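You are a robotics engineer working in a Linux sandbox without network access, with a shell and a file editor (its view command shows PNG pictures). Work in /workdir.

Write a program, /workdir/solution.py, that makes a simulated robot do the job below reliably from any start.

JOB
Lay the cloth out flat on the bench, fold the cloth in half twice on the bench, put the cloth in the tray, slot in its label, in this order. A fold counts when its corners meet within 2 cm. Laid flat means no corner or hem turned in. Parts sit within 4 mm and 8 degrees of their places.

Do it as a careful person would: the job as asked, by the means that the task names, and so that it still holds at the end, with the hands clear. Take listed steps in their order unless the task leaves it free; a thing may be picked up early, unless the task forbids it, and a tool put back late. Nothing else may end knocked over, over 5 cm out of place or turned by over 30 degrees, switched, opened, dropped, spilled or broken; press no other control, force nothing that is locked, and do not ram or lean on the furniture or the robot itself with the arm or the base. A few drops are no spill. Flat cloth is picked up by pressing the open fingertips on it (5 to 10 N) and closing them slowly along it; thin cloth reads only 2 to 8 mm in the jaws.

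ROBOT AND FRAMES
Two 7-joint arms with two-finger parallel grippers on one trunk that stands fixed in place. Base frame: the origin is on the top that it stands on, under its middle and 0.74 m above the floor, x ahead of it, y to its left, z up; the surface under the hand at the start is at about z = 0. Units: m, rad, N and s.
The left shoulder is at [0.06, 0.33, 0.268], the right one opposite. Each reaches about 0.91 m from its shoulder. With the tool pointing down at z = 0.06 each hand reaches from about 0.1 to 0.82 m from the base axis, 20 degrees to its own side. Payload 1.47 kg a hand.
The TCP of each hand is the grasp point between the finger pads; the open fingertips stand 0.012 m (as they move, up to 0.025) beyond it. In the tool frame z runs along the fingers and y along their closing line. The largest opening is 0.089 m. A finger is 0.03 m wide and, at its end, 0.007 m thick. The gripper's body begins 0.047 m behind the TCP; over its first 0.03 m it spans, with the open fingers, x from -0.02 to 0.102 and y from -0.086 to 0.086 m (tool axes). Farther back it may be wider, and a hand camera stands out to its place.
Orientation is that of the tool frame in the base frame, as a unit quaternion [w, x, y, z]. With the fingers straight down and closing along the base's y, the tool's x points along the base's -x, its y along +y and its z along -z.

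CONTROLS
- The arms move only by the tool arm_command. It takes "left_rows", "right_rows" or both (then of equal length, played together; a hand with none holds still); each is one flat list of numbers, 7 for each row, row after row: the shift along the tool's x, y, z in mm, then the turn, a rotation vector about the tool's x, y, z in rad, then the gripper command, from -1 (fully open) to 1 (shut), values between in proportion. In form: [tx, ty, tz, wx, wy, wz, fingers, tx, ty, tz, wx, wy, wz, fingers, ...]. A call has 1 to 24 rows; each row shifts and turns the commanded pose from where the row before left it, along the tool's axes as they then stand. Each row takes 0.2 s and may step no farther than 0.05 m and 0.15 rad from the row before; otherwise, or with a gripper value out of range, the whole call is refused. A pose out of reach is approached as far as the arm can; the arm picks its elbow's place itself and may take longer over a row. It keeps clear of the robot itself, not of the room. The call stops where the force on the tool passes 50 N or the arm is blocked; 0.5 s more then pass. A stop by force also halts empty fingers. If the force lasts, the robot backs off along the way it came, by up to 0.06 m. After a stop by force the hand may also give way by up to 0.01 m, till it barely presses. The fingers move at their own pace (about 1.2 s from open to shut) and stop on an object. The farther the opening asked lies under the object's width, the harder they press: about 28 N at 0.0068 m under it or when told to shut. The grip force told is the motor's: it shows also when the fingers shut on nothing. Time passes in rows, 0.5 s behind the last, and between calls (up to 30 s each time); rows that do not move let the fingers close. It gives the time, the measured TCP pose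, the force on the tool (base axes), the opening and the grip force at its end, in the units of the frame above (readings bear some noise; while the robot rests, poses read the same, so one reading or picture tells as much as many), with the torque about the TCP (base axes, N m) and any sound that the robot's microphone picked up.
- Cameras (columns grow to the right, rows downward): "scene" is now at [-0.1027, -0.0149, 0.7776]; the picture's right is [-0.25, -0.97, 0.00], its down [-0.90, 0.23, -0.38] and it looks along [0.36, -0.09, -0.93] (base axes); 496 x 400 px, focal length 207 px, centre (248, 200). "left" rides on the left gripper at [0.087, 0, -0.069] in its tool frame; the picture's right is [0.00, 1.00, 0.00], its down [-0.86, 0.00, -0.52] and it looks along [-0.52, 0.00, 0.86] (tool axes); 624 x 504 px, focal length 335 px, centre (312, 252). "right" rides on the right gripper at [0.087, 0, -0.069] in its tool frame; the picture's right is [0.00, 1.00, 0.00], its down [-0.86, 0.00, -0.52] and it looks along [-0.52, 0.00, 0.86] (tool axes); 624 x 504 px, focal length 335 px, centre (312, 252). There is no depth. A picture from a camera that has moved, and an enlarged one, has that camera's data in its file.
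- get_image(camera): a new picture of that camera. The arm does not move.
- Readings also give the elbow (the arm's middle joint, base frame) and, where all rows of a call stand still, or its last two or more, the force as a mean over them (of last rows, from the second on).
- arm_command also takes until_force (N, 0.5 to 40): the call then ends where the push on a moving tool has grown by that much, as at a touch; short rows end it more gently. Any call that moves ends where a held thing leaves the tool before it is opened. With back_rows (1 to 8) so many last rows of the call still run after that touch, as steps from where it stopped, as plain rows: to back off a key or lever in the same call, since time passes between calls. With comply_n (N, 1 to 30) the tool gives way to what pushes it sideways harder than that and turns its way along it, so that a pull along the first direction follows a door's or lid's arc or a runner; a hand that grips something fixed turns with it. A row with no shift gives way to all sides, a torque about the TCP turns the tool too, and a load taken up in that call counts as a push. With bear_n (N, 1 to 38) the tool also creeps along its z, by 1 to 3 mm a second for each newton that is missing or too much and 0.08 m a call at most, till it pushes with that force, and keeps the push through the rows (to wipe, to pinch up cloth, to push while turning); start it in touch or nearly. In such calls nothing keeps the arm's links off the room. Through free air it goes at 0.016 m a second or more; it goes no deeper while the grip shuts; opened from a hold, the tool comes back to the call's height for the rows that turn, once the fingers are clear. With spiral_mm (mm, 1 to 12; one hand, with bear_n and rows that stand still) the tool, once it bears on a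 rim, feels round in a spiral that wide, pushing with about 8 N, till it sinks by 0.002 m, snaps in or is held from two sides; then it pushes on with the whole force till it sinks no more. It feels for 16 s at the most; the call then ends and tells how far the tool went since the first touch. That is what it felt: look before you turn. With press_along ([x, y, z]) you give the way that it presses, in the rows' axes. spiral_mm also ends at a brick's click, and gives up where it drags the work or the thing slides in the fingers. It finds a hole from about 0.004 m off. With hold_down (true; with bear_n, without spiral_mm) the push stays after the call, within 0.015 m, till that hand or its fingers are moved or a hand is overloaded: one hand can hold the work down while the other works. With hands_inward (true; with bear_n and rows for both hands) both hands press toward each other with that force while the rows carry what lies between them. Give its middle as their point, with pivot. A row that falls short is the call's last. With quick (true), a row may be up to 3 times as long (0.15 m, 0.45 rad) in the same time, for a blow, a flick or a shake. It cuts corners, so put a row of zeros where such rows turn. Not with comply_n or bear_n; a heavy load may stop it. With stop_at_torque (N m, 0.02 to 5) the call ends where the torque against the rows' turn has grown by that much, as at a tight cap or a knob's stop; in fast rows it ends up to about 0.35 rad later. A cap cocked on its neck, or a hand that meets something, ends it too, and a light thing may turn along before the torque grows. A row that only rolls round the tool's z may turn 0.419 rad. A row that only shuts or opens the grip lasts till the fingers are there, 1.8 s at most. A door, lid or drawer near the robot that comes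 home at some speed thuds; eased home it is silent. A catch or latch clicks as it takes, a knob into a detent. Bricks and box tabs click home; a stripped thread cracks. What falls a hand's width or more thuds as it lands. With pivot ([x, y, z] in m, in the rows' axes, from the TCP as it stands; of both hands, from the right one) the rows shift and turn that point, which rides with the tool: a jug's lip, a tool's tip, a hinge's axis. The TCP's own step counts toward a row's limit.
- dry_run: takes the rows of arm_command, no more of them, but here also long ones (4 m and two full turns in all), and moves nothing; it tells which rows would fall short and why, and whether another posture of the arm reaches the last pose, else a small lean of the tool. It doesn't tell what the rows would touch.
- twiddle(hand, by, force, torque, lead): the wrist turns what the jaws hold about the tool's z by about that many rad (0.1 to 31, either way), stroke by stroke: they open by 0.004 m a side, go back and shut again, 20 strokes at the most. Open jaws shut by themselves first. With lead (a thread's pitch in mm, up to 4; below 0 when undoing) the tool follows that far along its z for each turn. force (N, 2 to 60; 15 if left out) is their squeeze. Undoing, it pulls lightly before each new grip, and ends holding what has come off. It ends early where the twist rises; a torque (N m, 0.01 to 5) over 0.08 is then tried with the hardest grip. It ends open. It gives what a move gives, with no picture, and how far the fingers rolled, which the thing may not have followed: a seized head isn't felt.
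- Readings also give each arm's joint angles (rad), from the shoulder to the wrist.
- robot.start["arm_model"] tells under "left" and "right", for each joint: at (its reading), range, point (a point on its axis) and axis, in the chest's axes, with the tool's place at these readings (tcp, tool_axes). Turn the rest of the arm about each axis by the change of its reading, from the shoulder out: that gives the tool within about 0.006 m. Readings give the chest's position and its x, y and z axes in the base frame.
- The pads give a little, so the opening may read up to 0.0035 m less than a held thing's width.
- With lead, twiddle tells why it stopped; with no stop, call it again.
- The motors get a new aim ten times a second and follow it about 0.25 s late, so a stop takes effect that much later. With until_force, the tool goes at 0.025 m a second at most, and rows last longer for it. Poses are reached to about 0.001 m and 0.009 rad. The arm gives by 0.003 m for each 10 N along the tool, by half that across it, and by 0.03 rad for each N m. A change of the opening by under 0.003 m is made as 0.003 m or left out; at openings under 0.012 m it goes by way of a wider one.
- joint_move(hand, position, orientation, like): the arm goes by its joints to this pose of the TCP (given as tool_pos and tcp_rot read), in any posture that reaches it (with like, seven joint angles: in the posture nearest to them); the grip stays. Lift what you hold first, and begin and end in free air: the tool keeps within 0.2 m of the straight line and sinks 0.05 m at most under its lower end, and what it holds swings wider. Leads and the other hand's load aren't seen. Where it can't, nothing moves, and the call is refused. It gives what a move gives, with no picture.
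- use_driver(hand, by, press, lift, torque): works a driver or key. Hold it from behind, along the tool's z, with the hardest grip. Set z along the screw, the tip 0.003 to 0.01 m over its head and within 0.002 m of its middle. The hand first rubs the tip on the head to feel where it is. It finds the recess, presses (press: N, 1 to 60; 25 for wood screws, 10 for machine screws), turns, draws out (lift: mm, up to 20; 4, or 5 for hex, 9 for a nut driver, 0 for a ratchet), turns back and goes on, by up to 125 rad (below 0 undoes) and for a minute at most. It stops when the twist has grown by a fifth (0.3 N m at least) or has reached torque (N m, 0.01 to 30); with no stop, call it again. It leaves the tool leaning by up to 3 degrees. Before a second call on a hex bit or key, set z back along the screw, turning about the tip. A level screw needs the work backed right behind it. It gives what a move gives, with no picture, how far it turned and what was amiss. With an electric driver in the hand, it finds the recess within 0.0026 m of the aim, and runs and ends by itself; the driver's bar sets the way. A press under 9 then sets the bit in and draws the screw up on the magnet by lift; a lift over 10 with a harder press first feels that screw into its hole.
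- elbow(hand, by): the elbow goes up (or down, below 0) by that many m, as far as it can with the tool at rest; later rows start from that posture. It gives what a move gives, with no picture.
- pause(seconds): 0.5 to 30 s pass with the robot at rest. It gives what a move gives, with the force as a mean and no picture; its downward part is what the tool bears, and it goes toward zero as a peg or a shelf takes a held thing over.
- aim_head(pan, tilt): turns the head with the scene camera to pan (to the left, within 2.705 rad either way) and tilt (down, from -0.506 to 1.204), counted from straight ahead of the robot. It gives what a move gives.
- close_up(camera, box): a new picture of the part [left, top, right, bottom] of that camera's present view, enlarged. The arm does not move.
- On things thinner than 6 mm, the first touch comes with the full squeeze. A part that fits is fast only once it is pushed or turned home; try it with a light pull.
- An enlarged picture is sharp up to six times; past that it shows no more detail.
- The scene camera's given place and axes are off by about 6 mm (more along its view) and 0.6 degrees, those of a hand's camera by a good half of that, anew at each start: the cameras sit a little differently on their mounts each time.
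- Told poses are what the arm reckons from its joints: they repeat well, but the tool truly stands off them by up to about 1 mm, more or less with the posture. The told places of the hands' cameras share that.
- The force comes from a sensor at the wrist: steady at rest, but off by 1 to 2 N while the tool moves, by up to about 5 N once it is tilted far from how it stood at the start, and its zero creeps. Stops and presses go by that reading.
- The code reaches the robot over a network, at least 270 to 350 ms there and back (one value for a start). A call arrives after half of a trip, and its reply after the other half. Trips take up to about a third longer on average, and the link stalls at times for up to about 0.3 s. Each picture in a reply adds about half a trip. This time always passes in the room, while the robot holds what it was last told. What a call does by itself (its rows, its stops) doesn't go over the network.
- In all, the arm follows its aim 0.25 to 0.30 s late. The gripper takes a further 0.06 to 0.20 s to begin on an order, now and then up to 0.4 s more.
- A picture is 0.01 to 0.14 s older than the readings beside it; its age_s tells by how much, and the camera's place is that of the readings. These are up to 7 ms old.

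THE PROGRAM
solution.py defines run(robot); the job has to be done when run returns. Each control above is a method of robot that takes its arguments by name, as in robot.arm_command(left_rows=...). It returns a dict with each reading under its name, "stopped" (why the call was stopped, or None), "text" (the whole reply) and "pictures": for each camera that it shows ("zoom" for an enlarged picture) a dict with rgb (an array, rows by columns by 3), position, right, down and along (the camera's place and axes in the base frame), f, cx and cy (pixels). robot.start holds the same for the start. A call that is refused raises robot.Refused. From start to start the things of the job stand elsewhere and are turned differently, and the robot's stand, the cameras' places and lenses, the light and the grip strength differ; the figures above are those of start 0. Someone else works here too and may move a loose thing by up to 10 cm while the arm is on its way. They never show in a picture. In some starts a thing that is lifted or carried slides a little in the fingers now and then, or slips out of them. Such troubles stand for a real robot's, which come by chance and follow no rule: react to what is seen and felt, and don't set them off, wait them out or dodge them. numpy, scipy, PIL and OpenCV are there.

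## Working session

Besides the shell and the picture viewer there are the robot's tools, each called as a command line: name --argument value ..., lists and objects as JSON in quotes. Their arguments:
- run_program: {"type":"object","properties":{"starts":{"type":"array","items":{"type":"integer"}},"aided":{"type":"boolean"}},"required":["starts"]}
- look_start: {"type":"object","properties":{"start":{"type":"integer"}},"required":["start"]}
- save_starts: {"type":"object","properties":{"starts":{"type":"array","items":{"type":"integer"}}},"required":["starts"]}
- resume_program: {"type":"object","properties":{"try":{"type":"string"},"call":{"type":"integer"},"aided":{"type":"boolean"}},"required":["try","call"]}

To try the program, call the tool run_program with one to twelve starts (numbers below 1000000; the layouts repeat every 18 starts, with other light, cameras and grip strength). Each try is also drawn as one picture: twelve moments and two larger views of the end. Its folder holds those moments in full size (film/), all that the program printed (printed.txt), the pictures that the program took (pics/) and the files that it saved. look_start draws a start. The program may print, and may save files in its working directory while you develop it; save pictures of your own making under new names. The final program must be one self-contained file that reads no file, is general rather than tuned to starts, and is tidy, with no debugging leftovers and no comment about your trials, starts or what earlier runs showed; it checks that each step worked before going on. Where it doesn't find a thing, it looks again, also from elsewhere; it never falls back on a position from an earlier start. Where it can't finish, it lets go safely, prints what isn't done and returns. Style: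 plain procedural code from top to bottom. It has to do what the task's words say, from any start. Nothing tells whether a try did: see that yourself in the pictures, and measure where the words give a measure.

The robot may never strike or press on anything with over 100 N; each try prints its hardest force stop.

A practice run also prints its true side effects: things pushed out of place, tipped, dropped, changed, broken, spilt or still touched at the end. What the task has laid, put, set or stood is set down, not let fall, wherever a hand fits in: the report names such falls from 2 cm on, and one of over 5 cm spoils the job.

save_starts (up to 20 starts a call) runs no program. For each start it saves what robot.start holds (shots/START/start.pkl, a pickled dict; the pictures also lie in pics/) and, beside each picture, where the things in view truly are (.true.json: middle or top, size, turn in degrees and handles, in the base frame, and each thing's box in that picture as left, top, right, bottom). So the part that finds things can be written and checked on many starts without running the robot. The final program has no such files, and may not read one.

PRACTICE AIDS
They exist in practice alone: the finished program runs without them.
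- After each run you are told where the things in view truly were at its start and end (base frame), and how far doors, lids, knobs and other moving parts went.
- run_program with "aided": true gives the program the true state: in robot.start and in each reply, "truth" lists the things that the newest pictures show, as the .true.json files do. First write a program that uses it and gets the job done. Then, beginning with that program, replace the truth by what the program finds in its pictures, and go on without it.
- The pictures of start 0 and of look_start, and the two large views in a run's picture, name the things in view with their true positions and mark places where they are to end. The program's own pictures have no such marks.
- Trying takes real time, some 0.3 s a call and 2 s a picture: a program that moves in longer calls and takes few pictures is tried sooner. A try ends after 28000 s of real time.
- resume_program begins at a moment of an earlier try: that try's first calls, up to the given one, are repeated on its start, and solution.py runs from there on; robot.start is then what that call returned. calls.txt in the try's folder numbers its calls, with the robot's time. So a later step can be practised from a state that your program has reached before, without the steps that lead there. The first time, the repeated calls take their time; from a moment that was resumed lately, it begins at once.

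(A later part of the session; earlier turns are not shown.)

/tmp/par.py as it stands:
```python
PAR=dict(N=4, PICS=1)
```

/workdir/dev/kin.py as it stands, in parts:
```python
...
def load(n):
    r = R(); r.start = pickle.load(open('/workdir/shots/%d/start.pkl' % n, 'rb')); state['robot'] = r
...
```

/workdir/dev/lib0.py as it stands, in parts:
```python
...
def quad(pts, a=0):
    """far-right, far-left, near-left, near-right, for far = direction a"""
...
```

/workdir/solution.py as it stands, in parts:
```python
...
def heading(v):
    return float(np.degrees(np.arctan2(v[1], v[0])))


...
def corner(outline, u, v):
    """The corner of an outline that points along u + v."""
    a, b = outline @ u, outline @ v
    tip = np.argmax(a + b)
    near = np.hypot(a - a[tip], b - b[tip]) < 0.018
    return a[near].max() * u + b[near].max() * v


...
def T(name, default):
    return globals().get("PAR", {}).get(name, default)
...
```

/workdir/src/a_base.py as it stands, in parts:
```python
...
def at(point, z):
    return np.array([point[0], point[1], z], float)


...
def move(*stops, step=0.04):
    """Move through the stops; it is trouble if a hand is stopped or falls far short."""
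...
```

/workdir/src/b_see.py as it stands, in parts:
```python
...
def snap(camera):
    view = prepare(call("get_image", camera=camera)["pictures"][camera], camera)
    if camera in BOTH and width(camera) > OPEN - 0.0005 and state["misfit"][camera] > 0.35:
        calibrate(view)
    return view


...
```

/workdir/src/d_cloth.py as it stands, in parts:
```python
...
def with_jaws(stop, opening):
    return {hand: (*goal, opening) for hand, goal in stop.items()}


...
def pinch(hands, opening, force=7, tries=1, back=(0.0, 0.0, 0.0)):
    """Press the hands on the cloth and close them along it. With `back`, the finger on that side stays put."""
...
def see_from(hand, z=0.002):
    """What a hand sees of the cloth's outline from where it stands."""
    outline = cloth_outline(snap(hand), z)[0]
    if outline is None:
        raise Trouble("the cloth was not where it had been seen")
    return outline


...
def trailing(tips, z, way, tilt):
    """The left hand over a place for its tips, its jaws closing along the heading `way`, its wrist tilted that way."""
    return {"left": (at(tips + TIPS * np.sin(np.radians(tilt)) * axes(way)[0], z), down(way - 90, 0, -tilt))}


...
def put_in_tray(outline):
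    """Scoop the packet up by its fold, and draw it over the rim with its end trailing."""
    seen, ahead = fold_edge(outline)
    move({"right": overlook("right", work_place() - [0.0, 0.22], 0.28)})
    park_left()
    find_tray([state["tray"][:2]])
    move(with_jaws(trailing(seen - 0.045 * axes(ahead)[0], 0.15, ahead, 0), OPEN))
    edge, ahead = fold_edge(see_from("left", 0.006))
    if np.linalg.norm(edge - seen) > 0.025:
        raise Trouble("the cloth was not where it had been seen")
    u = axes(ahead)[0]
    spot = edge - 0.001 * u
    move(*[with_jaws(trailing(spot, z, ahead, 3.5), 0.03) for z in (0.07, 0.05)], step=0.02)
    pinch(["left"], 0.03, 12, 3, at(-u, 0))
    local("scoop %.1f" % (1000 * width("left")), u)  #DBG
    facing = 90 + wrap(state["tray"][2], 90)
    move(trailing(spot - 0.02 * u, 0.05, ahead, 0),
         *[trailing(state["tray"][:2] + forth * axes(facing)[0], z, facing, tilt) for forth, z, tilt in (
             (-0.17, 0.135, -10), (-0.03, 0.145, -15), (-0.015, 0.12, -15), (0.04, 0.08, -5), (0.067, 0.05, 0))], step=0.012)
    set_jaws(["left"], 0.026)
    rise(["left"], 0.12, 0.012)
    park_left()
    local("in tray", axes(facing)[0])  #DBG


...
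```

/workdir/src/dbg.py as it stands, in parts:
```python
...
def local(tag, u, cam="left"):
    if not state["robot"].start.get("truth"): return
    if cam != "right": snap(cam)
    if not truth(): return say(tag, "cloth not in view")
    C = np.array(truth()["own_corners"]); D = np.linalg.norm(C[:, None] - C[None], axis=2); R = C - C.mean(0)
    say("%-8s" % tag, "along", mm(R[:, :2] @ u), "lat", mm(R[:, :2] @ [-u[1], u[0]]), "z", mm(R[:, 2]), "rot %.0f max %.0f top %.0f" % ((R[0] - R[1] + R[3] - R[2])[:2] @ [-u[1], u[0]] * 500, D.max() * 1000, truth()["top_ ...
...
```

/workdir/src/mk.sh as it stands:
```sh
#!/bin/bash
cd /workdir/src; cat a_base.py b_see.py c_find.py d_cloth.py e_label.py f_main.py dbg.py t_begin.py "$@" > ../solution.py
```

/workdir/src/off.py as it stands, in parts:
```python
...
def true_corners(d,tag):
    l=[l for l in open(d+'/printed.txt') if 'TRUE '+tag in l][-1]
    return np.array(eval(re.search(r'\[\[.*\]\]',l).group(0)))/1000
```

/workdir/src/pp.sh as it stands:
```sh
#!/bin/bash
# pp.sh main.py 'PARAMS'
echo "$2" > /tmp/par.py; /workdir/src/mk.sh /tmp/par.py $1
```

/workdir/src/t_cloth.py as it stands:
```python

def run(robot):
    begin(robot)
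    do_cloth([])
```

```bash
cd /workdir/src; cat e_label.py; cat t_drop.py t_lab0.py t_pick.py; cat ../dev/last.sh; ls ../runs | tail -30
```

```text
# ---------------------------------------------------------------- the label

def card_grip(across):
    """Jaws that close along this heading. Close by the shoulder, the wrist leans away to leave the elbow room."""
    holder = state["tray"][:2] - 0.11 * axes(state["tray"][2])[0] - shoulder("left")[:2]
    return down(wrap(across, 180) - 90, -np.sign(holder[1]) * np.clip(200 * (0.36 - np.linalg.norm(holder)), 0, 25))


def see_card():
    """The card in its stand behind the tray; None if the stand is empty. The tray is found anew as well."""
    for shift in ([0, 0], [0.01, -0.03]):
        u = axes(state["tray"][2])[0]
        near = state["tray"][:2] + 0.17 * u + shift
        swing_to("left", at(near - 0.082 * u, 0.25), down(state["tray"][2]))
        set_jaws(["left"], OPEN)
        view = snap("left")
        card, tray = find_card(view, near), find_wooden(view, TRAY, 4)
        if tray is not None:
            state["tray"] = tray
        if card is not None:
            return card
    return None


def draw_label(card):
    """Grip the card in its stand. Gives where the middle of its foot is in the tool's frame."""
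    turn = card_grip(card[2])
    grip = at(card, CARD_TOP + 0.002) - 0.018 * at(turn[:2, 2], 0)
    dbg("card", mm(card[:2]), "%.1f" % card[2], "tray", mm(state["tray"][:2]), "%.1f" % wrap(state["tray"][2]))  #DBG
    move({"left": (at(grip, 0.12), turn, 0.03)})
    move({"left": (grip, turn)}, step=0.015)
    set_jaws(["left"], 0.0)
    if not holds("left"):
        raise Trouble("the label was not gripped")
    dcard("gripped")  #DBG
    return pose("left")[1].T @ (at(card, 0.009) - pose("left")[0])


def see_label(hand, places):
    """Look for the label over each place in turn. Gives its head and axes."""
    for place in places:
        swing_to(hand, *overlook(hand, place, 0.22))
        set_jaws([hand], OPEN)
        label = find_label(hand)
        if label is not None:
            dlabel(label)  #DBG
            return label
    raise Trouble("the label was not found")


def grip_edges(hand, head, along):
    """Lift a lying card by the two short edges of its head; `along` is the way of the tool's y."""
    up = unit([0, 0, 1] - along[2] * along)
    turn = np.array([np.cross(up, along), along, -up]).T
    swing_to(hand, head + 0.14 * up, turn)
    move({hand: (head + 0.04 * up, turn, OPEN)}, step=0.02)
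    felt = play(route([{hand: (head - 0.004 * up, turn)}], 0.003), until_force=3)
    dbg("edges", felt, mm(pose(hand)[0] - head))  #DBG
    closing = [(*pose(hand), opening) for opening in np.repeat([0.086, 0.083, 0.08, 0.077, 0.077], 2)]
    play({hand: closing}, **({"bear_n": 2} if felt else {}))
    if not holds(hand):
        raise Trouble("the label was not gripped")
    rise([hand], 0.14, 0.01)


def pass_label():
    """The left hand takes the card from the right one by its faces. Gives where its foot is in the left tool's frame."""
    meeting, right = at(work_place() + [0.02, 0.1], 0.2), down(-90, 45)
    left = np.array([-right[:, 1], -right[:, 2], right[:, 0]]).T
    grip = meeting + 0.015 * right[:, 2] - 0.016 * left[:, 2]
    swing_to("right", meeting, right)
    swing_to("left", grip - 0.085 * left[:, 2], left)
    set_jaws(["left"], 0.02)
    move({"left": (grip, left)}, step=0.01)
    set_jaws(["left"], 0.0)
    if not holds("left"):
        raise Trouble("the label was not handed over")
    set_jaws(["right"], OPEN)
    move({"right": (meeting - 0.08 * right[:, 2], right)}, step=0.015)
    dcard("passed")  #DBG
    swing_to("right", *overlook("right", work_place() - [0.0, 0.22], 0.28))
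    swing_to("left", at(state["tray"][:2] - [0.0, 0.02], 0.2), card_grip(state["tray"][2]))
    return np.array([0.0, 0.0, 0.016 + FOOT])


def regain_label(head, turn):
    """Lay a fallen card on the free bench, and take it from there by way of the right hand."""
    place, along = work_place() + [0.0, 0.03], turn[:, 0] * np.sign(turn[:2, 0] @ [1, 1])
    swing_to("right", *overlook("right", work_place() - [0.0, 0.22], 0.28))
    grip_edges("left", head, -along)
    swing_to("left", at(place, 0.14), down(-90))
    move({"left": (at(place, 0.08), down(-90))}, step=0.02)
    touch("left", -0.014)
    set_jaws(["left"], OPEN)
    rise(["left"], 0.14)
    swing_to("left", *overlook("left", state["tray"][:2] + [0.03, 0], 0.25))
    head, turn = see_label("right", [place, place - [0.0, 0.1], place + [0.08, 0.0]])
    grip_edges("right", at(head, 0.002), -at(unit(turn[:2, 0]), 0))
    return pass_label()


def feel(foot, across, along):
    """Lower the card by the tray's holder till it meets something. Gives the height of its foot there."""
    u, v = axes(state["tray"][2])
    turn, point = card_grip(state["tray"][2]), state["tray"][:2] + (across - 0.1086) * u + along * v
    here = pose("left")[0] + pose("left")[1] @ foot
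    clear = 0.071 if np.linalg.norm(here[:2] - point) < 0.02 else 0.095
    rise(["left"], clear - (pose("left")[1] @ foot)[2], 0.01)
    move({"left": (at(point, clear) - turn @ foot, turn)}, step=0.02)
    play(route([{"left": (at(point, 0.033) - turn @ foot, turn)}], 0.003), until_force=4)
    height = (pose("left")[0] + pose("left")[1] @ foot)[2]
    dcard("feel %s h %.1f" % (mm([across, along]), height * 1000))  #DBG
    if not holds("left"):
        raise Trouble("the label slipped out")
    return height


def what_is_under(foot, across, along):
    height = feel(foot, across, along)
    return next((part for part, level in HOLDER.items() if abs(height - level) < 0.0025), None)


def seat_label(foot):
    """Feel for the holder's back plate, then for its slot and the slot's ends. Gives whether the card went home."""
    across = -0.0025
    part = what_is_under(foot, across, 0.0)
    while part == "end" and across > -0.008:
        across -= 0.002
        part = what_is_under(foot, across, 0.0)
    for along in [0.0] + [0.0013 * k * side for k in range(1, 6) for side in (-1, 1)]:
        if part == "end":
            part = what_is_under(foot, across, along)
        while part == "back" and across < 0.006:
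            across += 0.001
            part = what_is_under(foot, across, along)
    return part == "floor"


def slot_label(foot):
    """Carry the card to its slot. If it has slid in the fingers, find its foot anew on the tray's side wall."""
    for _ in range(4):
        if seat_label(foot):
            set_jaws(["left"], 0.02)
            rise(["left"], 0.14, 0.015)
            return
        foot = foot + pose("left")[1].T @ [0, 0, RIM - feel(foot, 0.04, -0.108)]
    raise Trouble("the label did not go into its slot")


def is_seated(head, turn):
    """Whether a label that is seen with this head and these axes stands in the tray's holder."""
    seat = at(state["tray"][:2] - 0.1086 * axes(state["tray"][2])[0], HOLDER["floor"] + FOOT)
    dbg("seated?", mm(head - seat), turn[2].round(2))  #DBG
    return np.linalg.norm(head - seat) < 0.008 and abs(turn[2, 2]) < 0.3

def run(robot):
    begin(robot)
    tray = find_wooden(prepare(robot.start["pictures"]["scene"], "scene"), TRAY, 4)
    find_tray([tray[:2]])
    rng = np.random.default_rng(int(abs(robot.start["left_tool_pos"][0]) * 1e4) + int(robot.start["pictures"]["left"]["rgb"].sum()) % 1000)
    try:
        foot = draw_label(see_card())
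        rise(["left"], rng.uniform(0.095, 0.15), 0.01)
        if rng.random() < 0.4:
            rise(["left"], 0.15, 0.01); p, r = pose("left"); move({"left": (p + rng.uniform(0.1, 1) * np.array([-0.28, 0.04, 0]), r)}, step=0.02)
        p, r = pose("left"); play({"left": [(p + [0, 0, 0.01 * k], r, 0.012) for k in (1, 2, 3, 4)]})
    except Trouble as t: print(t)
    let_go(); snap("left"); print("fell", truth("label card"))
    try: do_label([])
    except Trouble as t: print(t)

def run(robot):
    begin(robot)
    tray = find_wooden(prepare(robot.start["pictures"]["scene"], "scene"), TRAY, 4)
    find_tray([tray[:2]])
    for _ in range(3):
        try:
            slot_label(); return
        except Trouble as t:
            print(t); dcard("trouble"); let_go()
            if truth("label card") and truth("label card")["tilt"] < 80: return

def edge_pick(hand, head, foot_way, floor):
    turn = down(foot_way)
    swing_to(hand, at(head, 0.14), turn)
    move({hand: (at(head, floor + 0.03), turn, OPEN)}, step=0.02)
    touch(hand, floor - 0.014)
    dbg("touched", mm(pose(hand)[0]), state["now"][hand + "_wrist_force"])
    play({hand: [(*pose(hand), w) for w in (0.089, 0.086, 0.086, 0.083, 0.083, 0.080, 0.080, 0.077, 0.077, 0.077, 0.077)]}, bear_n=2)
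    n = state["now"]; dbg("closed", mm(pose(hand)[0]), width(hand), n[hand + "_finger_force"], n[hand + "_wrist_force"])
    rise([hand], 0.09, 0.01); snap(hand); c = truth("label card")
    say("lifted", hand, "%.1f" % (width(hand) * 1000), n[hand + "_finger_force"], mm(c["centre"] - pose(hand)[0]), c["yaw"], c["tilt"])

def run(robot):
    resume(robot)
    move({"left": (*overlook("left", np.array([0.59, -0.03]), 0.2), OPEN)}); v = snap("left"); dzoom("left", v, [0.58, -0.03, 0.01], 200)
    c = truth("label card"); print(c)
    edge_pick("left", np.array([0.591, -0.03]), 179, 0.0)
    spot = work_place() + [0.0, 0.03]
    swing_to("right", *overlook("right", work_place() - [0.0, 0.25], 0.28))
    swing_to("left", at(spot, 0.1), down(-90))
    move({"left": (at(spot, 0.045), down(-90))}); touch("left", -0.014); set_jaws(["left"], OPEN); rise(["left"], 0.2)
    swing_to("left", *overlook("left", state["tray"][:2] + [0.03, 0], 0.25))
    swing_to("right", *overlook("right", spot, 0.2)); v = snap("right"); c = truth("label card"); print(c); dzoom("right", v, c["centre"], 200)
    edge_pick("right", np.array(c["centre"][:2]) + [0, 0.012], -90, 0.0)
    meet = at(work_place() + [0.02, 0.1], 0.2)
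    swing_to("right", meet, down(-90, 45))
    h = unit([0, 1, 1]); n = unit([0, -1, 1]); middle = meet - 0.015 * n
    turn = np.array([[1, 0, 0], np.cross(-h, [1, 0, 0]), -h], float).T
    swing_to("left", middle + 0.1 * h, turn)
    set_jaws(["left"], 0.02); snap("left"); snap("right"); snap("scene")
    print(dry({"left": (middle + 0.016 * h, turn)}))
    move({"left": (middle + 0.016 * h, turn)}, step=0.01); snap("left"); snap("right")
    set_jaws(["left"], 0.0); dcard("both"); print(state["now"]["left_wrist_force"], state["now"]["right_wrist_force"])
    set_jaws(["right"], OPEN); move({"right": (meet + 0.08 * n, down(-90, 45))}, step=0.015); dcard("taken")
#!/bin/bash
D=${D:-$(ls -d /workdir/runs/* | tail -1)}
grep -vE "calibrate|touch|  pinch (left|right)|swing|find " $D/log.txt | cut -c1-${1:-170}
165_start57
165_start58
165_start59
166_start43
167_start60
167_start61
167_start62
167_start63
167_start64
167_start75
168_start100
168_start101
168_start102
168_start104
169_start101
170_start46
171_start101
171_start102
171_start104
171_start43
172_start102
173_start102
174_start102
175_start101
175_start102
175_start104
175_start43
176_start46
177_start46
178_start46
```

```bash
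cd /workdir; ls; ls shots | head -30; python3 -c "
import json,glob
for s in (0,3,7):
    for f in sorted(glob.glob('shots/%d/pics/*scene*.true.json'%s))[:1]:
        d=json.load(open(f)); 
        for t in (d['things'] if isinstance(d,dict) else d): print(s,t)
"; ls runs/171_start43 runs/171_start43/pics | head -60
```

```text
__pycache__
bak
dev
pics
runs
shots
solution.py
src
start0
0
1
10
11
12
13
14
15
16
17
2
3
4
5
6
7
8
9
0 {'name': 'cloth', 'centre': [0.198, -0.669, 0.006], 'corners': [[0.356, -0.597, 0.005], [0.068, -0.557, 0.001], [0.05, -0.694, 0.001], [0.308, -0.799, 0.003]], 'top_z': 0.03, 'own_corners': [[0.308, -0.799, 0.003], [0.356, -0.597, 0.005], [0.068, -0.557, 0.001], [0.05, -0.694, 0.001]], 'lies_open': 0.6, 'box': [368, 182, 401, 202]}
0 {'name': 'bench', 'top': [0.225, -0.22, 0.0], 'size': [1.28, 0.81], 'yaw': 90.0}
0 {'name': 'tray', 'top': [0.38, 0.01, 0.014], 'size': [0.208, 0.208], 'yaw': 90.0}
0 {'name': 'label card', 'centre': [0.55, -0.03, 0.035], 'size': [0.082, 0.053, 0.002], 'yaw': 90.0, 'tilt': 90, 'foot_top_z': [0.009, 0.062], 'box': [206, 124, 225, 134]}
0 {'name': 'tray', 'centre': [0.38, 0.01, 0.037], 'size': [0.224, 0.225, 0.056], 'yaw': 90.0, 'tilt': 0, 'foot_top_z': [0.009, 0.065], 'box': [184, 137, 246, 196]}
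0 {'name': 'fabric project board', 'centre': [0.42, 0.01, 0.012], 'size': [0.245, 0.33, 0.023], 'yaw': 90.0, 'tilt': 0, 'foot_top_z': [0.0, 0.023], 'box': [181, 125, 250, 200]}
3 {'name': 'cloth', 'centre': [0.294, -0.287, 0.006], 'corners': [[0.447, -0.204, 0.005], [0.156, -0.186, 0.001], [0.148, -0.324, 0.001], [0.414, -0.409, 0.003]], 'top_z': 0.03, 'own_corners': [[0.414, -0.409, 0.003], [0.447, -0.204, 0.005], [0.156, -0.186, 0.001], [0.148, -0.324, 0.001]], 'lies_open': 0.6, 'box': [271, 153, 327, 227]}
3 {'name': 'bench', 'top': [0.225, 0.18, 0.0], 'size': [1.28, 0.81], 'yaw': 90.0}
3 {'name': 'tray', 'top': [0.38, 0.41, 0.014], 'size': [0.208, 0.208], 'yaw': 90.0}
3 {'name': 'label card', 'centre': [0.55, 0.37, 0.035], 'size': [0.082, 0.053, 0.002], 'yaw': 90.0, 'tilt': 90, 'foot_top_z': [0.009, 0.062], 'box': [109, 148, 133, 157]}
3 {'name': 'tray', 'centre': [0.38, 0.41, 0.037], 'size': [0.224, 0.225, 0.056], 'yaw': 90.0, 'tilt': 0, 'foot_top_z': [0.009, 0.065], 'box': [71, 163, 144, 230]}
3 {'name': 'fabric project board', 'centre': [0.42, 0.41, 0.012], 'size': [0.245, 0.33, 0.023], 'yaw': 90.0, 'tilt': 0, 'foot_top_z': [0.0, 0.023], 'box': [73, 148, 148, 235]}
7 {'name': 'cloth', 'centre': [0.292, -0.7, 0.006], 'corners': [[0.433, -0.796, 0.003], [0.425, -0.588, 0.005], [0.137, -0.628, 0.001], [0.157, -0.765, 0.001]], 'top_z': 0.031, 'own_corners': [[0.433, -0.796, 0.003], [0.425, -0.588, 0.005], [0.137, -0.628, 0.001], [0.157, -0.765, 0.001]], 'lies_open': 0.59, 'box': [389, 166, 407, 194]}
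7 {'name': 'bench', 'top': [0.225, -0.22, 0.0], 'size': [1.28, 0.81], 'yaw': 90.0}
7 {'name': 'tray', 'top': [0.38, 0.01, 0.014], 'size': [0.208, 0.208], 'yaw': 90.0}
7 {'name': 'label card', 'centre': [0.55, -0.03, 0.035], 'size': [0.082, 0.053, 0.002], 'yaw': 90.0, 'tilt': 90, 'foot_top_z': [0.009, 0.062], 'box': [231, 125, 248, 132]}
7 {'name': 'tray', 'centre': [0.38, 0.01, 0.037], 'size': [0.224, 0.225, 0.056], 'yaw': 90.0, 'tilt': 0, 'foot_top_z': [0.009, 0.065], 'box': [209, 137, 260, 185]}
7 {'name': 'fabric project board', 'centre': [0.42, 0.01, 0.012], 'size': [0.245, 0.33, 0.023], 'yaw': 90.0, 'tilt': 0, 'foot_top_z': [0.0, 0.023], 'box': [208, 126, 263, 189]}
runs/171_start43:
calls.txt
film
film.png
log.txt
pics
printed.txt
solution.py

runs/171_start43/pics:
000_left.json
000_left.png
000_right.json
000_right.png
000_scene.json
000_scene.png
002_left.json
002_left.png
006_right.json
006_right.png
016_right.json
016_right.png
020_left.json
020_left.png
021_right.json
021_right.png
032_left.json
032_left.png
033_right.json
033_right.png
035_left.json
035_left.png
036_right.json
036_right.png
039_left.json
039_left.png
040_right.json
040_right.png
050_right.json
050_right.png
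058_right.json
058_right.png
063_left.json
063_left.png
064_right.json
064_right.png
075_left.json
075_left.png
086_right.json
086_right.png
090_left.json
090_left.png
093_left.json
093_left.png
101_left.json
101_left.png
108_left.json
108_left.png
109_left.json
109_left.png
```

View /workdir/start0/pics/000_scene.png

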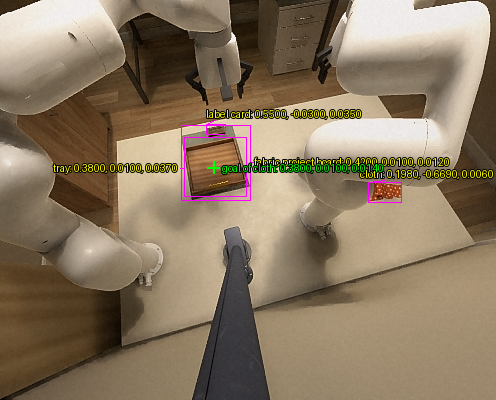

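```bash
cd /workdir/runs; grep -H -E "^(packet|in tray|scoop|hang|strip|ridge)" 1[5-7]*/printed.txt | sed 's/\/printed.txt//' | cut -c1-190 | tail -120
```

```text
150_start40:scoop 4  along [4, 4, -6, -1] lat [2, -7, 4, 1] z [-1, 4, -1, -1] rot 3 max 16 top 23
150_start40:in tray  along [-2, 12, -6, -5] lat [1, -3, 3, 0] z [-1, 2, 0, -1] rot 0 max 19 top 37
151_start41:hang     along [2, -2, -2, 1] lat [1, -5, 5, -2] z [1, 2, -4, 2] rot -1 max 12 top 180
151_start41:scoop 7  along [4, -1, -4, 1] lat [6, -6, 2, -1] z [-1, 2, 1, -1] rot 5 max 13 top 24
151_start41:in tray  along [-4, 14, -6, -4] lat [5, -1, -2, -2] z [-2, 1, 1, -1] rot 3 max 20 top 39
152_start41:scoop 6  along [4, -1, -4, 1] lat [5, -7, 2, 0] z [-1, 2, 1, -1] rot 5 max 13 top 27
152_start41:in tray  along [-4, 13, -7, -4] lat [5, 1, -3, -2] z [-2, 1, 1, -2] rot 3 max 20 top 39
153_start40:scoop 9  along [4, 2, -6, -1] lat [2, -7, 4, 1] z [-1, 4, -1, -1] rot 3 max 15 top 25
153_start40:in tray  along [0, 17, -10, -8] lat [4, -4, 0, -1] z [-1, 2, -1, -1] rot 4 max 27 top 37
154_start45:scoop 9  along [3, 1, -5, 2] lat [1, -1, 7, -6] z [-1, 1, 0, -1] rot -6 max 15 top 26
154_start45:in tray  along [2, 8, -8, -3] lat [4, -1, 4, -7] z [-1, 2, 1, -1] rot -3 max 17 top 35
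155_start40:scoop 5  along [5, 2, -6, -1] lat [2, -7, 4, 1] z [-1, 3, -1, -1] rot 3 max 14 top 23
155_start40:in tray  along [-2, 11, -5, -5] lat [1, -1, 2, -1] z [-1, 3, 0, -1] rot -1 max 18 top 37
156_start41:scoop 3  along [2, 3, -5, -1] lat [5, -5, 1, -1] z [-2, 1, 1, -2] rot 4 max 10 top 28
156_start41:in tray  along [-2, 8, -4, -1] lat [5, -4, 0, -2] z [-2, 1, 1, -1] rot 4 max 14 top 38
157_start40:scoop 8  along [3, 9, -8, -3] lat [3, -9, 4, 1] z [-1, 3, -1, -1] rot 5 max 22 top 27
157_start40:in tray  along [1, 8, -6, -4] lat [6, -9, 2, 2] z [-1, 2, 0, -1] rot 8 max 18 top 36
158_start45:scoop 7  along [3, 1, -6, 2] lat [1, -1, 7, -6] z [-1, 1, 0, -1] rot -6 max 15 top 24
158_start45:in tray  along [-1, 3, -2, -1] lat [4, -4, 5, -5] z [-1, 2, 1, -1] rot -1 max 9 top 37
159_start42:scoop 8  along [6, -1, -6, 2] lat [6, -11, 3, 2] z [-1, 3, -1, -1] rot 8 max 18 top 38
159_start42:in tray  along [3, 4, -7, -1] lat [6, -9, 2, 2] z [-1, 3, -1, -1] rot 7 max 15 top 42
160_start44:scoop 4  along [5, -1, -6, 2] lat [0, 0, 7, -7] z [0, 2, 0, 0] rot -7 max 16 top 28
160_start44:in tray  along [2, -2, 0, 0] lat [5, -6, 4, -4] z [-2, 1, 1, -1] rot 2 max 12 top 38
161_start41:scoop 4  along [4, -1, -4, 2] lat [5, -6, 2, 0] z [-1, 2, 1, -1] rot 5 max 12 top 25
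161_start41:in tray  along [-2, 6, -3, -2] lat [4, -1, 1, -3] z [-2, 1, 1, -1] rot 1 max 10 top 38
162_start40:scoop 2  along [3, 6, -7, -2] lat [1, -7, 4, 1] z [-1, 3, -1, -1] rot 2 max 18 top 26
162_start40:in tray  along [1, 21, -12, -11] lat [6, 1, -2, -4] z [-3, 0, 7, -3] rot 2 max 34 top 38
164_start43:strip      top-bottom (ahead, left): right [4, -5] left [-4, -3] len [290, 288] top 14
164_start43:strip      top-bottom (ahead, left): right [4, -6] left [-4, -3] len [291, 288] top 14
164_start43:ridge [[4, 3]]
164_start43:hang     along [8, -8, -8, 7] lat [-1, -2, 6, -3] z [2, 2, -8, 2] rot -4 max 20 top 178
164_start43:packet   along [9, -2, -11, 5] lat [6, -3, -1, -2] z [-1, 1, 1, -1] rot 5 max 21 top 23
164_start43:scoop 2.0 along [8, 1, -12, 3] lat [5, -3, 0, -2] z [-1, 1, 2, -1] rot 3 max 21 top 24
164_start43:in tray  along [7, 8, -16, 2] lat [3, 3, -2, -4] z [-2, 1, 1, -2] rot -1 max 25 top 39
164_start46:strip      top-bottom (ahead, left): right [5, -6] left [-7, -3] len [292, 288] top 14
164_start46:strip      top-bottom (ahead, left): right [4, -7] left [-7, -3] len [293, 290] top 14
164_start46:ridge [[4, 3]]
164_start46:hang     along [6, -5, -3, 2] lat [2, -11, 5, 3] z [2, 2, -5, 2] rot 6 max 17 top 177
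164_start46:packet   along [3, -3, -3, 3] lat [3, -9, 2, 4] z [-1, 2, 1, -1] rot 7 max 15 top 27
164_start46:scoop 2.1 along [2, -1, -4, 3] lat [3, -8, 2, 3] z [-1, 2, 1, -1] rot 6 max 12 top 31
164_start46:in tray  along [1, 3, -6, 3] lat [0, -3, 2, 0] z [-1, 2, 1, -1] rot 0 max 11 top 39
164_start47:strip      top-bottom (ahead, left): right [3, -4] left [-6, -3] len [291, 290] top 14
164_start47:strip      top-bottom (ahead, left): right [3, -4] left [-5, -3] len [291, 290] top 14
164_start47:ridge [[3, 3]]
164_start47:hang     along [8, -5, -5, 2] lat [3, -10, 4, 4] z [3, 1, -6, 1] rot 6 max 18 top 178
164_start47:packet   along [5, 0, -7, 2] lat [4, -8, 1, 3] z [-1, 2, -1, -1] rot 7 max 13 top 26
164_start47:scoop 3.2 along [6, -1, -6, 2] lat [3, -8, 2, 3] z [-1, 2, -1, -1] rot 6 max 14 top 41
164_start47:in tray  along [6, -5, -3, 3] lat [2, -7, 2, 2] z [-2, -1, 3, 1] rot 4 max 13 top 43
164_start48:strip      top-bottom (ahead, left): right [2, -3] left [-6, -4] len [291, 292] top 13
164_start48:strip      top-bottom (ahead, left): right [3, -3] left [-6, -4] len [292, 293] top 13
164_start48:ridge [[3, 4]]
164_start48:hang     along [9, -4, -5, 0] lat [0, -4, 5, 0] z [4, 1, -5, 0] rot -0 max 17 top 179
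164_start49:strip      top-bottom (ahead, left): right [4, -8] left [-5, -10] len [292, 293] top 13
164_start49:strip      top-bottom (ahead, left): right [5, -8] left [-5, -9] len [289, 290] top 13
164_start49:ridge [[3, 9], [3, 9], [3, 9]]
164_start49:ridge [[4, 8], [4, 8], [4, 8]]
164_start49:ridge [[3, 3]]
164_start49:hang     along [6, -18, 7, 5] lat [-6, 1, 11, -7] z [-5, 9, 2, -5] rot -12 max 29 top 179
164_start49:packet   along [1, 6, -4, -4] lat [0, -2, 8, -6] z [-1, 2, 0, -1] rot -7 max 14 top 21
164_start49:scoop 3.7 along [0, 7, -3, -5] lat [-1, -1, 9, -7] z [-1, 2, 0, -1] rot -8 max 16 top 22
164_start49:in tray  along [1, 9, -8, -2] lat [1, 0, 6, -7] z [-1, 2, 0, -1] rot -6 max 18 top 34
164_start57:strip      top-bottom (ahead, left): right [1, -4] left [-5, -3] len [290, 290] top 13
164_start57:strip      top-bottom (ahead, left): right [2, -3] left [-6, -3] len [291, 291] top 13
164_start57:ridge [[3, 3]]
164_start57:hang     along [2, -2, -2, 1] lat [-3, 0, 7, -4] z [1, 3, -4, 1] rot -6 max 12 top 178
169_start101:packet   along [9, -1, -14, 6] lat [8, -5, -6, 3] z [-1, 1, 1, -1] rot 11 max 28 top 25
169_start101:scoop 2.4 along [5, 0, -8, 2] lat [19, -8, -24, 13] z [-14, 11, 15, -13] rot 33 max 54 top 30
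169_start101:hang 2.1 along [-54, 56, 54, -56] lat [12, -4, -16, 8] z [-98, 95, 100, -98] rot 20 max 228 top 199
169_start101:in tray  along [-17, 21, 10, -13] lat [6, 2, -9, 1] z [-3, 1, 2, 0] rot 7 max 38 top 39
170_start46:packet   along [3, -2, -3, 3] lat [3, -9, 2, 4] z [-1, 2, 1, -1] rot 7 max 15 top 27
170_start46:scoop 5.9 along [1, 1, -2, 0] lat [11, -12, -3, 4] z [-10, 8, 12, -10] rot 15 max 29 top 26
170_start46:hang 4.6 along [-47, 24, 14, 10] lat [-4, 0, 2, 2] z [-125, 48, 46, 30] rot -2 max 187 top 197
170_start46:in tray  along [-5, -3, -5, 14] lat [-17, 6, 15, -5] z [0, 1, 0, 0] rot -22 max 32 top 51
171_start101:strip      top-bottom (ahead, left): right [7, -4] left [-7, -2] len [293, 292] top 14
171_start101:ridge [[4, 4]]
171_start101:hang     along [9, -4, -5, -1] lat [2, -5, 4, -2] z [3, 2, -4, 1] rot 0 max 16 top 178
171_start101:packet   along [5, -1, -6, 2] lat [5, -5, 4, -3] z [-1, 3, -1, -1] rot 1 max 12 top 23
171_start101:scoop 2.4 along [4, 0, -5, 1] lat [5, -5, 4, -3] z [-1, 2, 0, -1] rot 1 max 10 top 22
171_start101:in tray  along [2, -3, -2, 2] lat [3, -5, 6, -4] z [-1, 2, 0, 0] rot -0 max 11 top 37
171_start102:strip      top-bottom (ahead, left): right [5, -3] left [-13, -3] len [292, 292] top 14
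171_start102:ridge [[4, 10], [4, 7], [4, 5]]
171_start102:hang     along [10, -8, -11, 9] lat [1, -7, 7, 0] z [2, 0, -3, 1] rot 0 max 23 top 179
171_start102:packet   along [6, -4, -6, 4] lat [7, -10, 3, 0] z [-2, 1, 1, -2] rot 7 max 20 top 22
171_start102:scoop 3.2 along [3, 4, -7, 1] lat [7, -11, 3, 1] z [-2, 1, 1, -2] rot 8 max 19 top 26
171_start102:in tray  along [3, 8, -9, -2] lat [10, -11, 1, 0] z [-1, 2, 1, -1] rot 10 max 22 top 39
171_start104:strip      top-bottom (ahead, left): right [7, -4] left [-11, -2] len [292, 290] top 15
171_start104:ridge [[4, 3]]
171_start104:hang     along [10, -15, -4, 8] lat [-2, 1, 5, -4] z [-1, 8, -5, -1] rot -6 max 27 top 178
171_start104:packet   along [4, 1, -8, 3] lat [3, -4, 2, -1] z [-2, 1, 1, -2] rot 2 max 13 top 23
171_start104:scoop 2.7 along [1, 8, -9, 0] lat [3, -3, 2, -1] z [-2, 1, 2, -2] rot 1 max 18 top 29
171_start104:in tray  along [-3, 12, -7, -3] lat [2, -1, 2, -3] z [-2, 1, 2, -1] rot -1 max 19 top 40
171_start43:strip      top-bottom (ahead, left): right [4, -6] left [-11, -1] len [294, 289] top 14
171_start43:ridge [[4, 3]]
171_start43:hang     along [10, -10, -6, 6] lat [1, -3, 4, -2] z [0, 6, -5, 0] rot -2 max 22 top 176
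171_start43:packet   along [3, 2, -5, 0] lat [4, -6, 4, -2] z [-2, 1, 1, -2] rot 2 max 11 top 23
171_start43:scoop 3.2 along [3, 2, -5, 0] lat [4, -6, 4, -3] z [-2, 1, 1, -2] rot 2 max 12 top 27
171_start43:in tray  along [5, 6, -9, -2] lat [5, -10, 5, 0] z [-1, 2, 1, -1] rot 5 max 21 top 38
174_start102:strip      top-bottom (ahead, left): right [7, 1] left [-12, -1] len [290, 292] top 14
175_start101:strip      top-bottom (ahead, left): right [4, -8] left [-4, -5] len [282, 280] top 13
175_start101:ridge [[4, 7], [4, 7], [4, 4]]
175_start101:hang     along [-3, 8, -2, -3] lat [6, -2, -14, 10] z [-5, 8, 2, -4] rot 17 max 26 top 177
175_start102:strip      top-bottom (ahead, left): right [4, -8] left [-2, -5] len [284, 280] top 13
175_start102:ridge [[4, 4]]
175_start102:hang     along [-1, 0, 0, 0] lat [-5, 0, 8, -3] z [2, 2, -8, 4] rot -8 max 17 top 177
175_start102:packet   along [-5, 5, -2, 2] lat [-4, 5, 3, -4] z [0, 0, 0, 0] rot -8 max 14 top 25
175_start102:scoop 2.0 along [-2, 4, -3, 1] lat [-3, 4, 2, -3] z [2, -1, -1, 1] rot -6 max 10 top 28
175_start102:in tray  along [8, 3, -8, -4] lat [-9, 7, 2, 0] z [1, -2, -1, 1] rot -9 max 19 top 38
175_start104:strip      top-bottom (ahead, left): right [5, -8] left [-5, -3] len [288, 283] top 14
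175_start104:ridge [[8, 8], [8, 8], [3, 8]]
175_start104:ridge [[4, 8], [4, 8], [4, 3]]
175_start104:hang     along [-6, 8, 2, -4] lat [2, 1, -7, 4] z [2, 1, -6, 2] rot 5 max 14 top 177
175_start104:packet   along [-1, 8, -8, 0] lat [-1, 1, -2, 1] z [1, -1, -1, 0] rot 0 max 16 top 20
175_start104:scoop 2.0 along [3, 7, -8, -2] lat [-1, 1, -1, 1] z [1, -1, -1, 1] rot 0 max 16 top 24
175_start104:in tray  along [12, 8, -12, -7] lat [-9, 2, 3, 5] z [1, -1, -1, 2] rot -4 max 27 top 34
175_start43:strip      top-bottom (ahead, left): right [6, -7] left [-4, -5] len [286, 284] top 14
175_start43:ridge [[3, 10], [3, 3]]
175_start43:hang     along [-2, 1, 2, -1] lat [-2, 3, -5, 3] z [0, 5, -4, 0] rot 2 max 12 top 179
175_start43:packet   along [-4, 11, -5, -2] lat [-1, -2, -2, 5] z [1, -1, -1, 0] rot 4 max 16 top 35
175_start43:scoop 2.0 along [-2, 10, -5, -3] lat [0, -3, -3, 5] z [0, 0, 0, 0] rot 5 max 16 top 23
175_start43:in tray  along [10, 9, -12, -7] lat [-11, -2, 2, 10] z [1, -1, -1, 1] rot -1 max 28 top 38
```

```bash
cd /workdir; nproc; free -g | head -2; diff <(grep -v '#DBG' src/d_cloth.py) <(sed -n '/-- handling cloth/,/-- the label/p' runs/168_start100/solution.py) | head -80
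```

```text
2
               total        used        free      shared  buff/cache   available
Mem:               3           0           3           0           0           3
1,2d0
< 
< 
179c177
<         middle, ahead = middle - (short + T("F1U", 0.005)) * u + T("F1V", -0.005) * v, ahead - T("F1A", 0.0)
---
>         middle = middle - (short + 0.005) * u - 0.004 * v
192c190
<     drag("right", [(middle + [0.02, 0], -90 - ahead), (goal, -90 - ahead)], 0.015)
---
>     drag("right", [(middle + [0.02, 0], 90 - ahead), (goal, 90 - ahead)], 0.015)
200c198
<     middle, ahead = quad.mean(0), heading(quad[0] - quad[3])
---
>     middle, ahead = quad.mean(0), heading(quad[1] - quad[2])
204,205c202,203
<     left, right = see_from("left", 0.005), see_from("right", 0.003)
<     far, near = corner(right, u, -v), corner(right, -u, -v)
---
>     left, right = see_from("left", 0.003), see_from("right", 0.005)
>     far, near = corner(left, u, v), corner(left, -u, v)
207c205
<     if np.linalg.norm(origin - quad[::3].mean(0)) > 0.025:
---
>     if np.linalg.norm(origin - quad[1:3].mean(0)) > 0.025:
210,211c208,209
<     ends = (origin + (reach(left, origin, v) - 0.016) * v + (shift + T('SL', -0.0025)) * u,
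<             origin - (reach(right, origin, -v) - 0.022) * v + (shift + T('SR', 0.0005)) * u)
---
>     ends = (origin + (reach(left, origin, v) - 0.022) * v + (shift - 0.0005) * u,
>             origin - (reach(right, origin, -v) - 0.016) * v + (shift + 0.0025) * u)
298a297,299
> 
> 
> # ---------------------------------------------------------------- the label
```

```bash
cd /workdir/src; cp d_cloth.py ../bak/d_cloth_cw.py
python3 - <<'E'
s=open('d_cloth.py').read()
s=s.replace('T("F1V", -0.005)','T("F1V", -0.004)')
s=s.replace('-90 - ahead), (goal, -90 - ahead)','90 - ahead), (goal, 90 - ahead)')
s=s.replace('heading(quad[0] - quad[3])','heading(quad[1] - quad[2])')
s=s.replace('see_from("left", 0.005), see_from("right", 0.003)','see_from("left", 0.003), see_from("right", 0.005)')
s=s.replace('corner(right, u, -v), corner(right, -u, -v)','corner(left, u, v), corner(left, -u, v)')
s=s.replace('quad[::3].mean(0)','quad[1:3].mean(0)')
s=s.replace("- 0.016) * v + (shift + T('SL', -0.0025)) * u","- 0.022) * v + (shift - 0.0005) * u")
s=s.replace("- 0.022) * v + (shift + T('SR', 0.0005)) * u","- 0.016) * v + (shift + 0.0025) * u")
open('d_cloth.py','w').write(s)
E
diff <(grep -v '#DBG' d_cloth.py) <(sed -n '/-- handling cloth/,/-- the label/p' ../runs/168_start100/solution.py)
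cat ../dev/mont.py ../dev/crop.py; cat ../runs/171_start43/calls.txt | sed -n 60,100p | cut -c1-150; cat ../runs/178_start46/printed.txt
```

```text
1,2d0
< 
< 
179c177
<         middle, ahead = middle - (short + T("F1U", 0.005)) * u + T("F1V", -0.004) * v, ahead - T("F1A", 0.0)
---
>         middle = middle - (short + 0.005) * u - 0.004 * v
298a297,299
> 
> 
> # ---------------------------------------------------------------- the label
import sys,glob,os
from PIL import Image, ImageDraw
out=sys.argv[1]; cols=int(sys.argv[2]); sc=float(sys.argv[3]); files=sys.argv[4:]
ims=[Image.open(f).convert('RGB') for f in files]
w=int(max(i.width for i in ims)*sc); h=int(max(i.height for i in ims)*sc)
W=Image.new('RGB',(w*cols,h*((len(ims)+cols-1)//cols)))
for k,(i,f) in enumerate(zip(ims,files)):
    i=i.resize((int(i.width*sc),int(i.height*sc)),Image.LANCZOS)
    d=ImageDraw.Draw(i); t='/'.join(f.split('/')[-3:]).replace('/pics/',' ').replace('.png','')
    d.rectangle([0,0,6*len(t)+4,12],fill=(0,0,0)); d.text((2,0),t,fill=(0,255,255))
    W.paste(i,((k%cols)*w,(k//cols)*h))
W.save('/workdir/pics/'+out+'.png')
import sys, numpy as np, cv2
from PIL import Image, ImageDraw
out=sys.argv[1]; cols=int(sys.argv[2]); S=int(sys.argv[3]); files=sys.argv[4:]
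W=Image.new('RGB',(S*cols,S*((len(files)+cols-1)//cols)))
for k,f in enumerate(files):
    im=Image.open(f).convert('RGB'); a=np.asarray(im).astype(float)+4
    r=np.log(a[...,0]/a[...,1]); r-=np.median(r[a[...,1]>=np.percentile(a[...,1],75)])
    m=cv2.morphologyEx((r>0.62).astype(np.uint8),cv2.MORPH_OPEN,np.ones((3,3),np.uint8))
    n,l,st,_=cv2.connectedComponentsWithStats(m)
    if n>1:
        x,y,w,h,_=st[1+st[1:,4].argmax()]; s=max(w,h)*0.6; cx,cy=x+w/2,y+h/2
        im=im.crop((int(cx-s),int(cy-s),int(cx+s),int(cy+s)))
    im=im.resize((S,S),Image.LANCZOS); d=ImageDraw.Draw(im); t='/'.join(f.split('/')[-3:]).replace('/pics/',' ').replace('.png','')
    d.rectangle([0,0,6*len(t)+4,12],fill=(0,0,0)); d.text((2,0),t,fill=(0,255,255))
    W.paste(im,((k%cols)*S,(k//cols)*S))
W.save('/workdir/pics/'+out+'.png')
60 147.7 s arm_command
61 149.5 s arm_command
62 152.1 s arm_command
63 155.3 s joint_move
64 157.3 s joint_move
65 158.9 s arm_command
66 159.2 s get_image
67 161.4 s arm_command
68 163.0 s arm_command
69 164.1 s joint_move
70 164.3 s get_image
71 167.6 s arm_command
72 167.9 s get_image
73 170.3 s arm_command
74 173.4 s arm_command
75 174.8 s arm_command
76 176.2 s arm_command
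77 177.7 s arm_command
78 179.9 s arm_command
79 180.2 s get_image
80 186.0 s arm_command
81 190.0 s arm_command
82 191.4 s arm_command
83 193.8 s arm_command
84 195.7 s arm_command
85 195.9 s get_image
86 196.4 s get_image
start     al [-3, -3, 3, 3] lat [-9, 2, 4, 3] max 15 top 27
 hang    along [3, 1, -6, 3] lat [5, -5, -6, 7] z [-5, 15, -7, -2] rot 12 max 23 top 197
w 4.6/2.8 al [13, -9, -1, -2] lat [-4, -4, 4, 4] max 22 top 42 | d [15, -6, -4, -5] [5, -6, 0, 1]
 hang    along [7, -3, -8, 5] lat [9, -8, -8, 7] z [-7, 21, -10, -5] rot 16 max 34 top 203
w 4.6/2.8 al [20, -13, -5, -2] lat [0, -9, 3, 7] max 34 top 40 | d [7, -4, -4, 1] [4, -5, -1, 3]
 hang    along [13, -6, -16, 9] lat [3, -2, -2, 0] z [-8, 22, -8, -6] rot 4 max 36 top 200
w 2.4/2.4 al [15, -17, -4, 7] lat [1, -13, 4, 9] max 34 top 39 | d [-5, -4, 1, 8] [1, -3, 1, 2]
 hang    along [11, -2, -12, 5] lat [5, -2, -6, 3] z [-5, 21, -10, -8] rot 8 max 33 top 201
w 3.5/2.8 al [18, -14, -6, 2] lat [3, -12, 2, 7] max 36 top 38 | d [4, 3, -2, -5] [3, 1, -2, -2]
```

```bash
cd /workdir/src; ./pp.sh t_cyc.py 'PAR=dict(N=3,PICS=1,V=[dict(W0=0.03,DEPTH=0.016,T0=3.5,SV=-0.04)])'
```

```text
(no output)
```

resume_program --try "164_start46" --call 65 --aided true

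```text
start 46: the program crashed; ended at 206 s after 27 calls; force stops 0; side effects: cover cotton is still touched; picture: runs/179_start46/film.png
truly, at the start (base frame, m): cloth middle [0.184, -0.716, 0.006], its own corners [[0.318, -0.822, 0.003], [0.325, -0.614, 0.005], [0.035, -0.633, 0.001], [0.044, -0.772, 0.001]], 60% lying open; bench top [0.225, -0.22, 0.0], turned 90.0 degrees; tray top [0.38, 0.01, 0.014], turned 90.0 degrees; label card middle [0.55, -0.03, 0.035], turned 90.0 degrees; tray middle [0.38, 0.01, 0.037], turned 90.0 degrees; fabric project board middle [0.42, 0.01, 0.012], turned 90.0 degrees
truly, at the end (base frame, m): cloth middle [0.427, -0.018, 0.025], its own corners [[0.336, -0.009, 0.015], [0.378, -0.084, 0.016], [0.46, -0.137, 0.043], [0.458, -0.118, 0.042]], 28% lying open; bench top [0.225, -0.22, 0.0], turned 90.0 degrees; tray top [0.38, 0.01, 0.014], turned 90.0 degrees; label card middle [0.55, -0.03, 0.035], turned 90.0 degrees; fabric project board middle [0.42, 0.01, 0.012], turned 90.0 degrees; tray middle [0.38, 0.01, 0.037], turned 90.0 degrees
start     al [-3, -3, 3, 3] lat [-9, 2, 4, 3] max 15 top 27
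 hang    along [73, -7, -41, -25] lat [66, 35, -56, -46] z [14, 17, -15, -15] rot 20 max 169 top 191
w 2.1/2.1 al [10, -61, -42, 93] lat [28, -38, -42, 53] max 180 top 58 | d [13, -57, -45, 90] [37, -40, -47, 50]
Traceback (most recent call last):
  File "solution.py", line 1172, in run
    pinch([H], W0, F, V.get("TRIES", 3), at(-u, 0) * V.get("BACK", 1.0))
    ~~~~~^^^^^^^^^^^^^^^^^^^^^^^^^^^^^^^^^^^^^^^^^^^^^^^^^^^^^^^^^^^^^^^
  File "solution.py", line 551, in pinch
    raise Trouble("the cloth was not gripped")
<run_path>.Trouble: the cloth was not gripped
```

```bash
cd /workdir; ls runs/179_start46/pics; python3 dev/mont.py m 3 0.8 runs/179_start46/pics/*left.png
```

```text
087_right.json
087_right.png
088_right.json
088_right.png
091_left.json
091_left.png
093_left.json
093_left.png
101_left.json
101_left.png
104_left.json
104_left.png
105_left.json
105_left.png
111_left.json
111_left.png
```

View /workdir/pics/m.png

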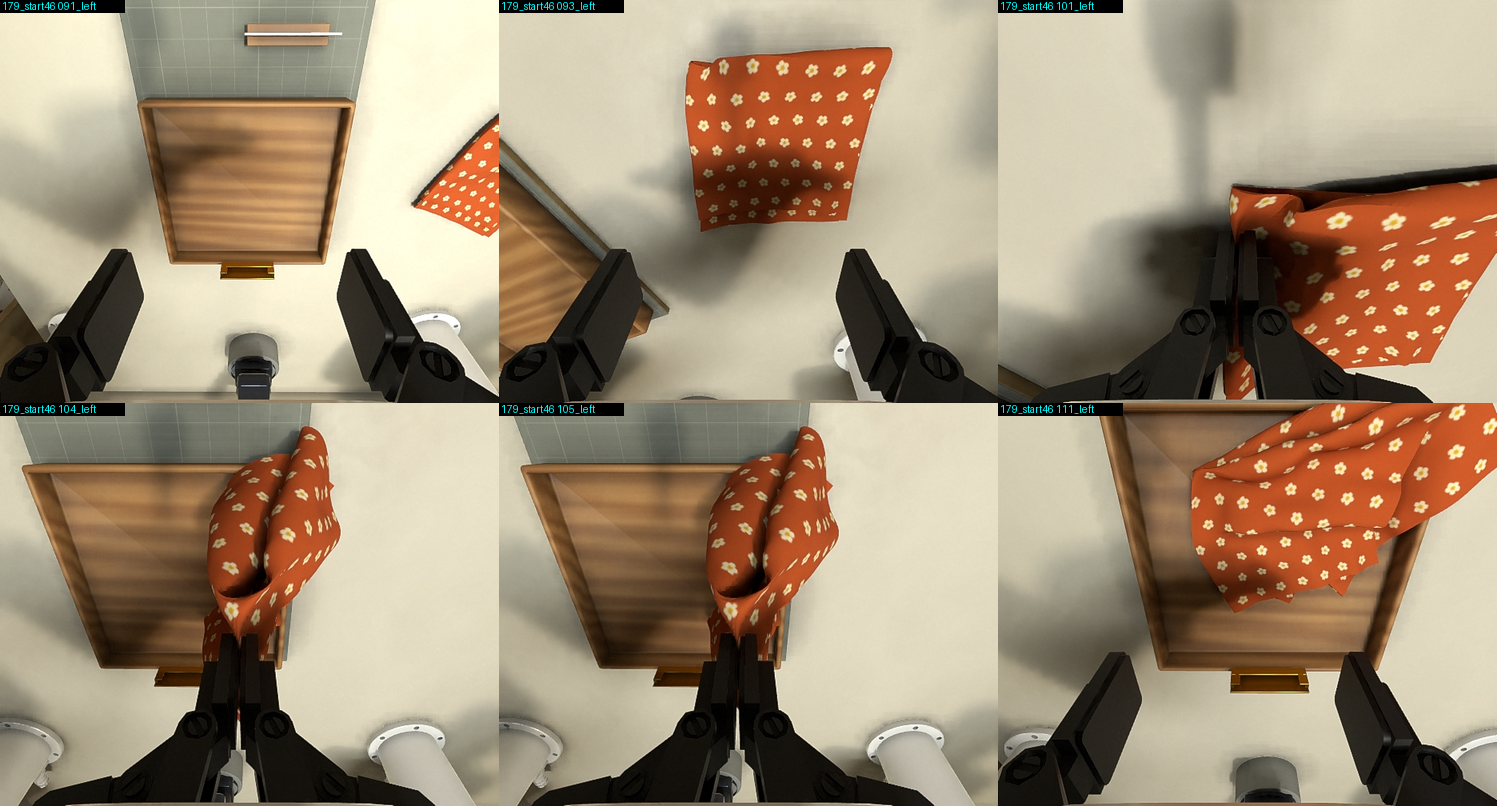

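```bash
cd /workdir/src
python3 - <<'E'
s=open('d_cloth.py').read()
old=s[s.index('    spot = edge - 0.001 * u'):s.index('    local("scoop')]
new='''    W0, ROLL = T("W0", 0.034), T("ROLL", 0.008)
    first = edge + (W0 / 2 - T("DEPTH", 0.013)) * u
    spot = first - ROLL * u
    move(*[with_jaws(trailing(first, z, ahead, 3.5), W0) for z in (0.07, 0.05)], step=0.02)
    move(trailing(spot, 0.036, ahead, 3.5), step=0.005)
    if T("PICS", 0): snap("left")  #DBG
    pinch(["left"], W0, 12, 3, at(-u, 0))
'''
s=s.replace(old,new)
open('d_cloth.py','w').write(s)
E
./pp.sh t_cloth.py 'PAR=dict(F1U=0.002,PICS=1)'
```

```text
(no output)
```

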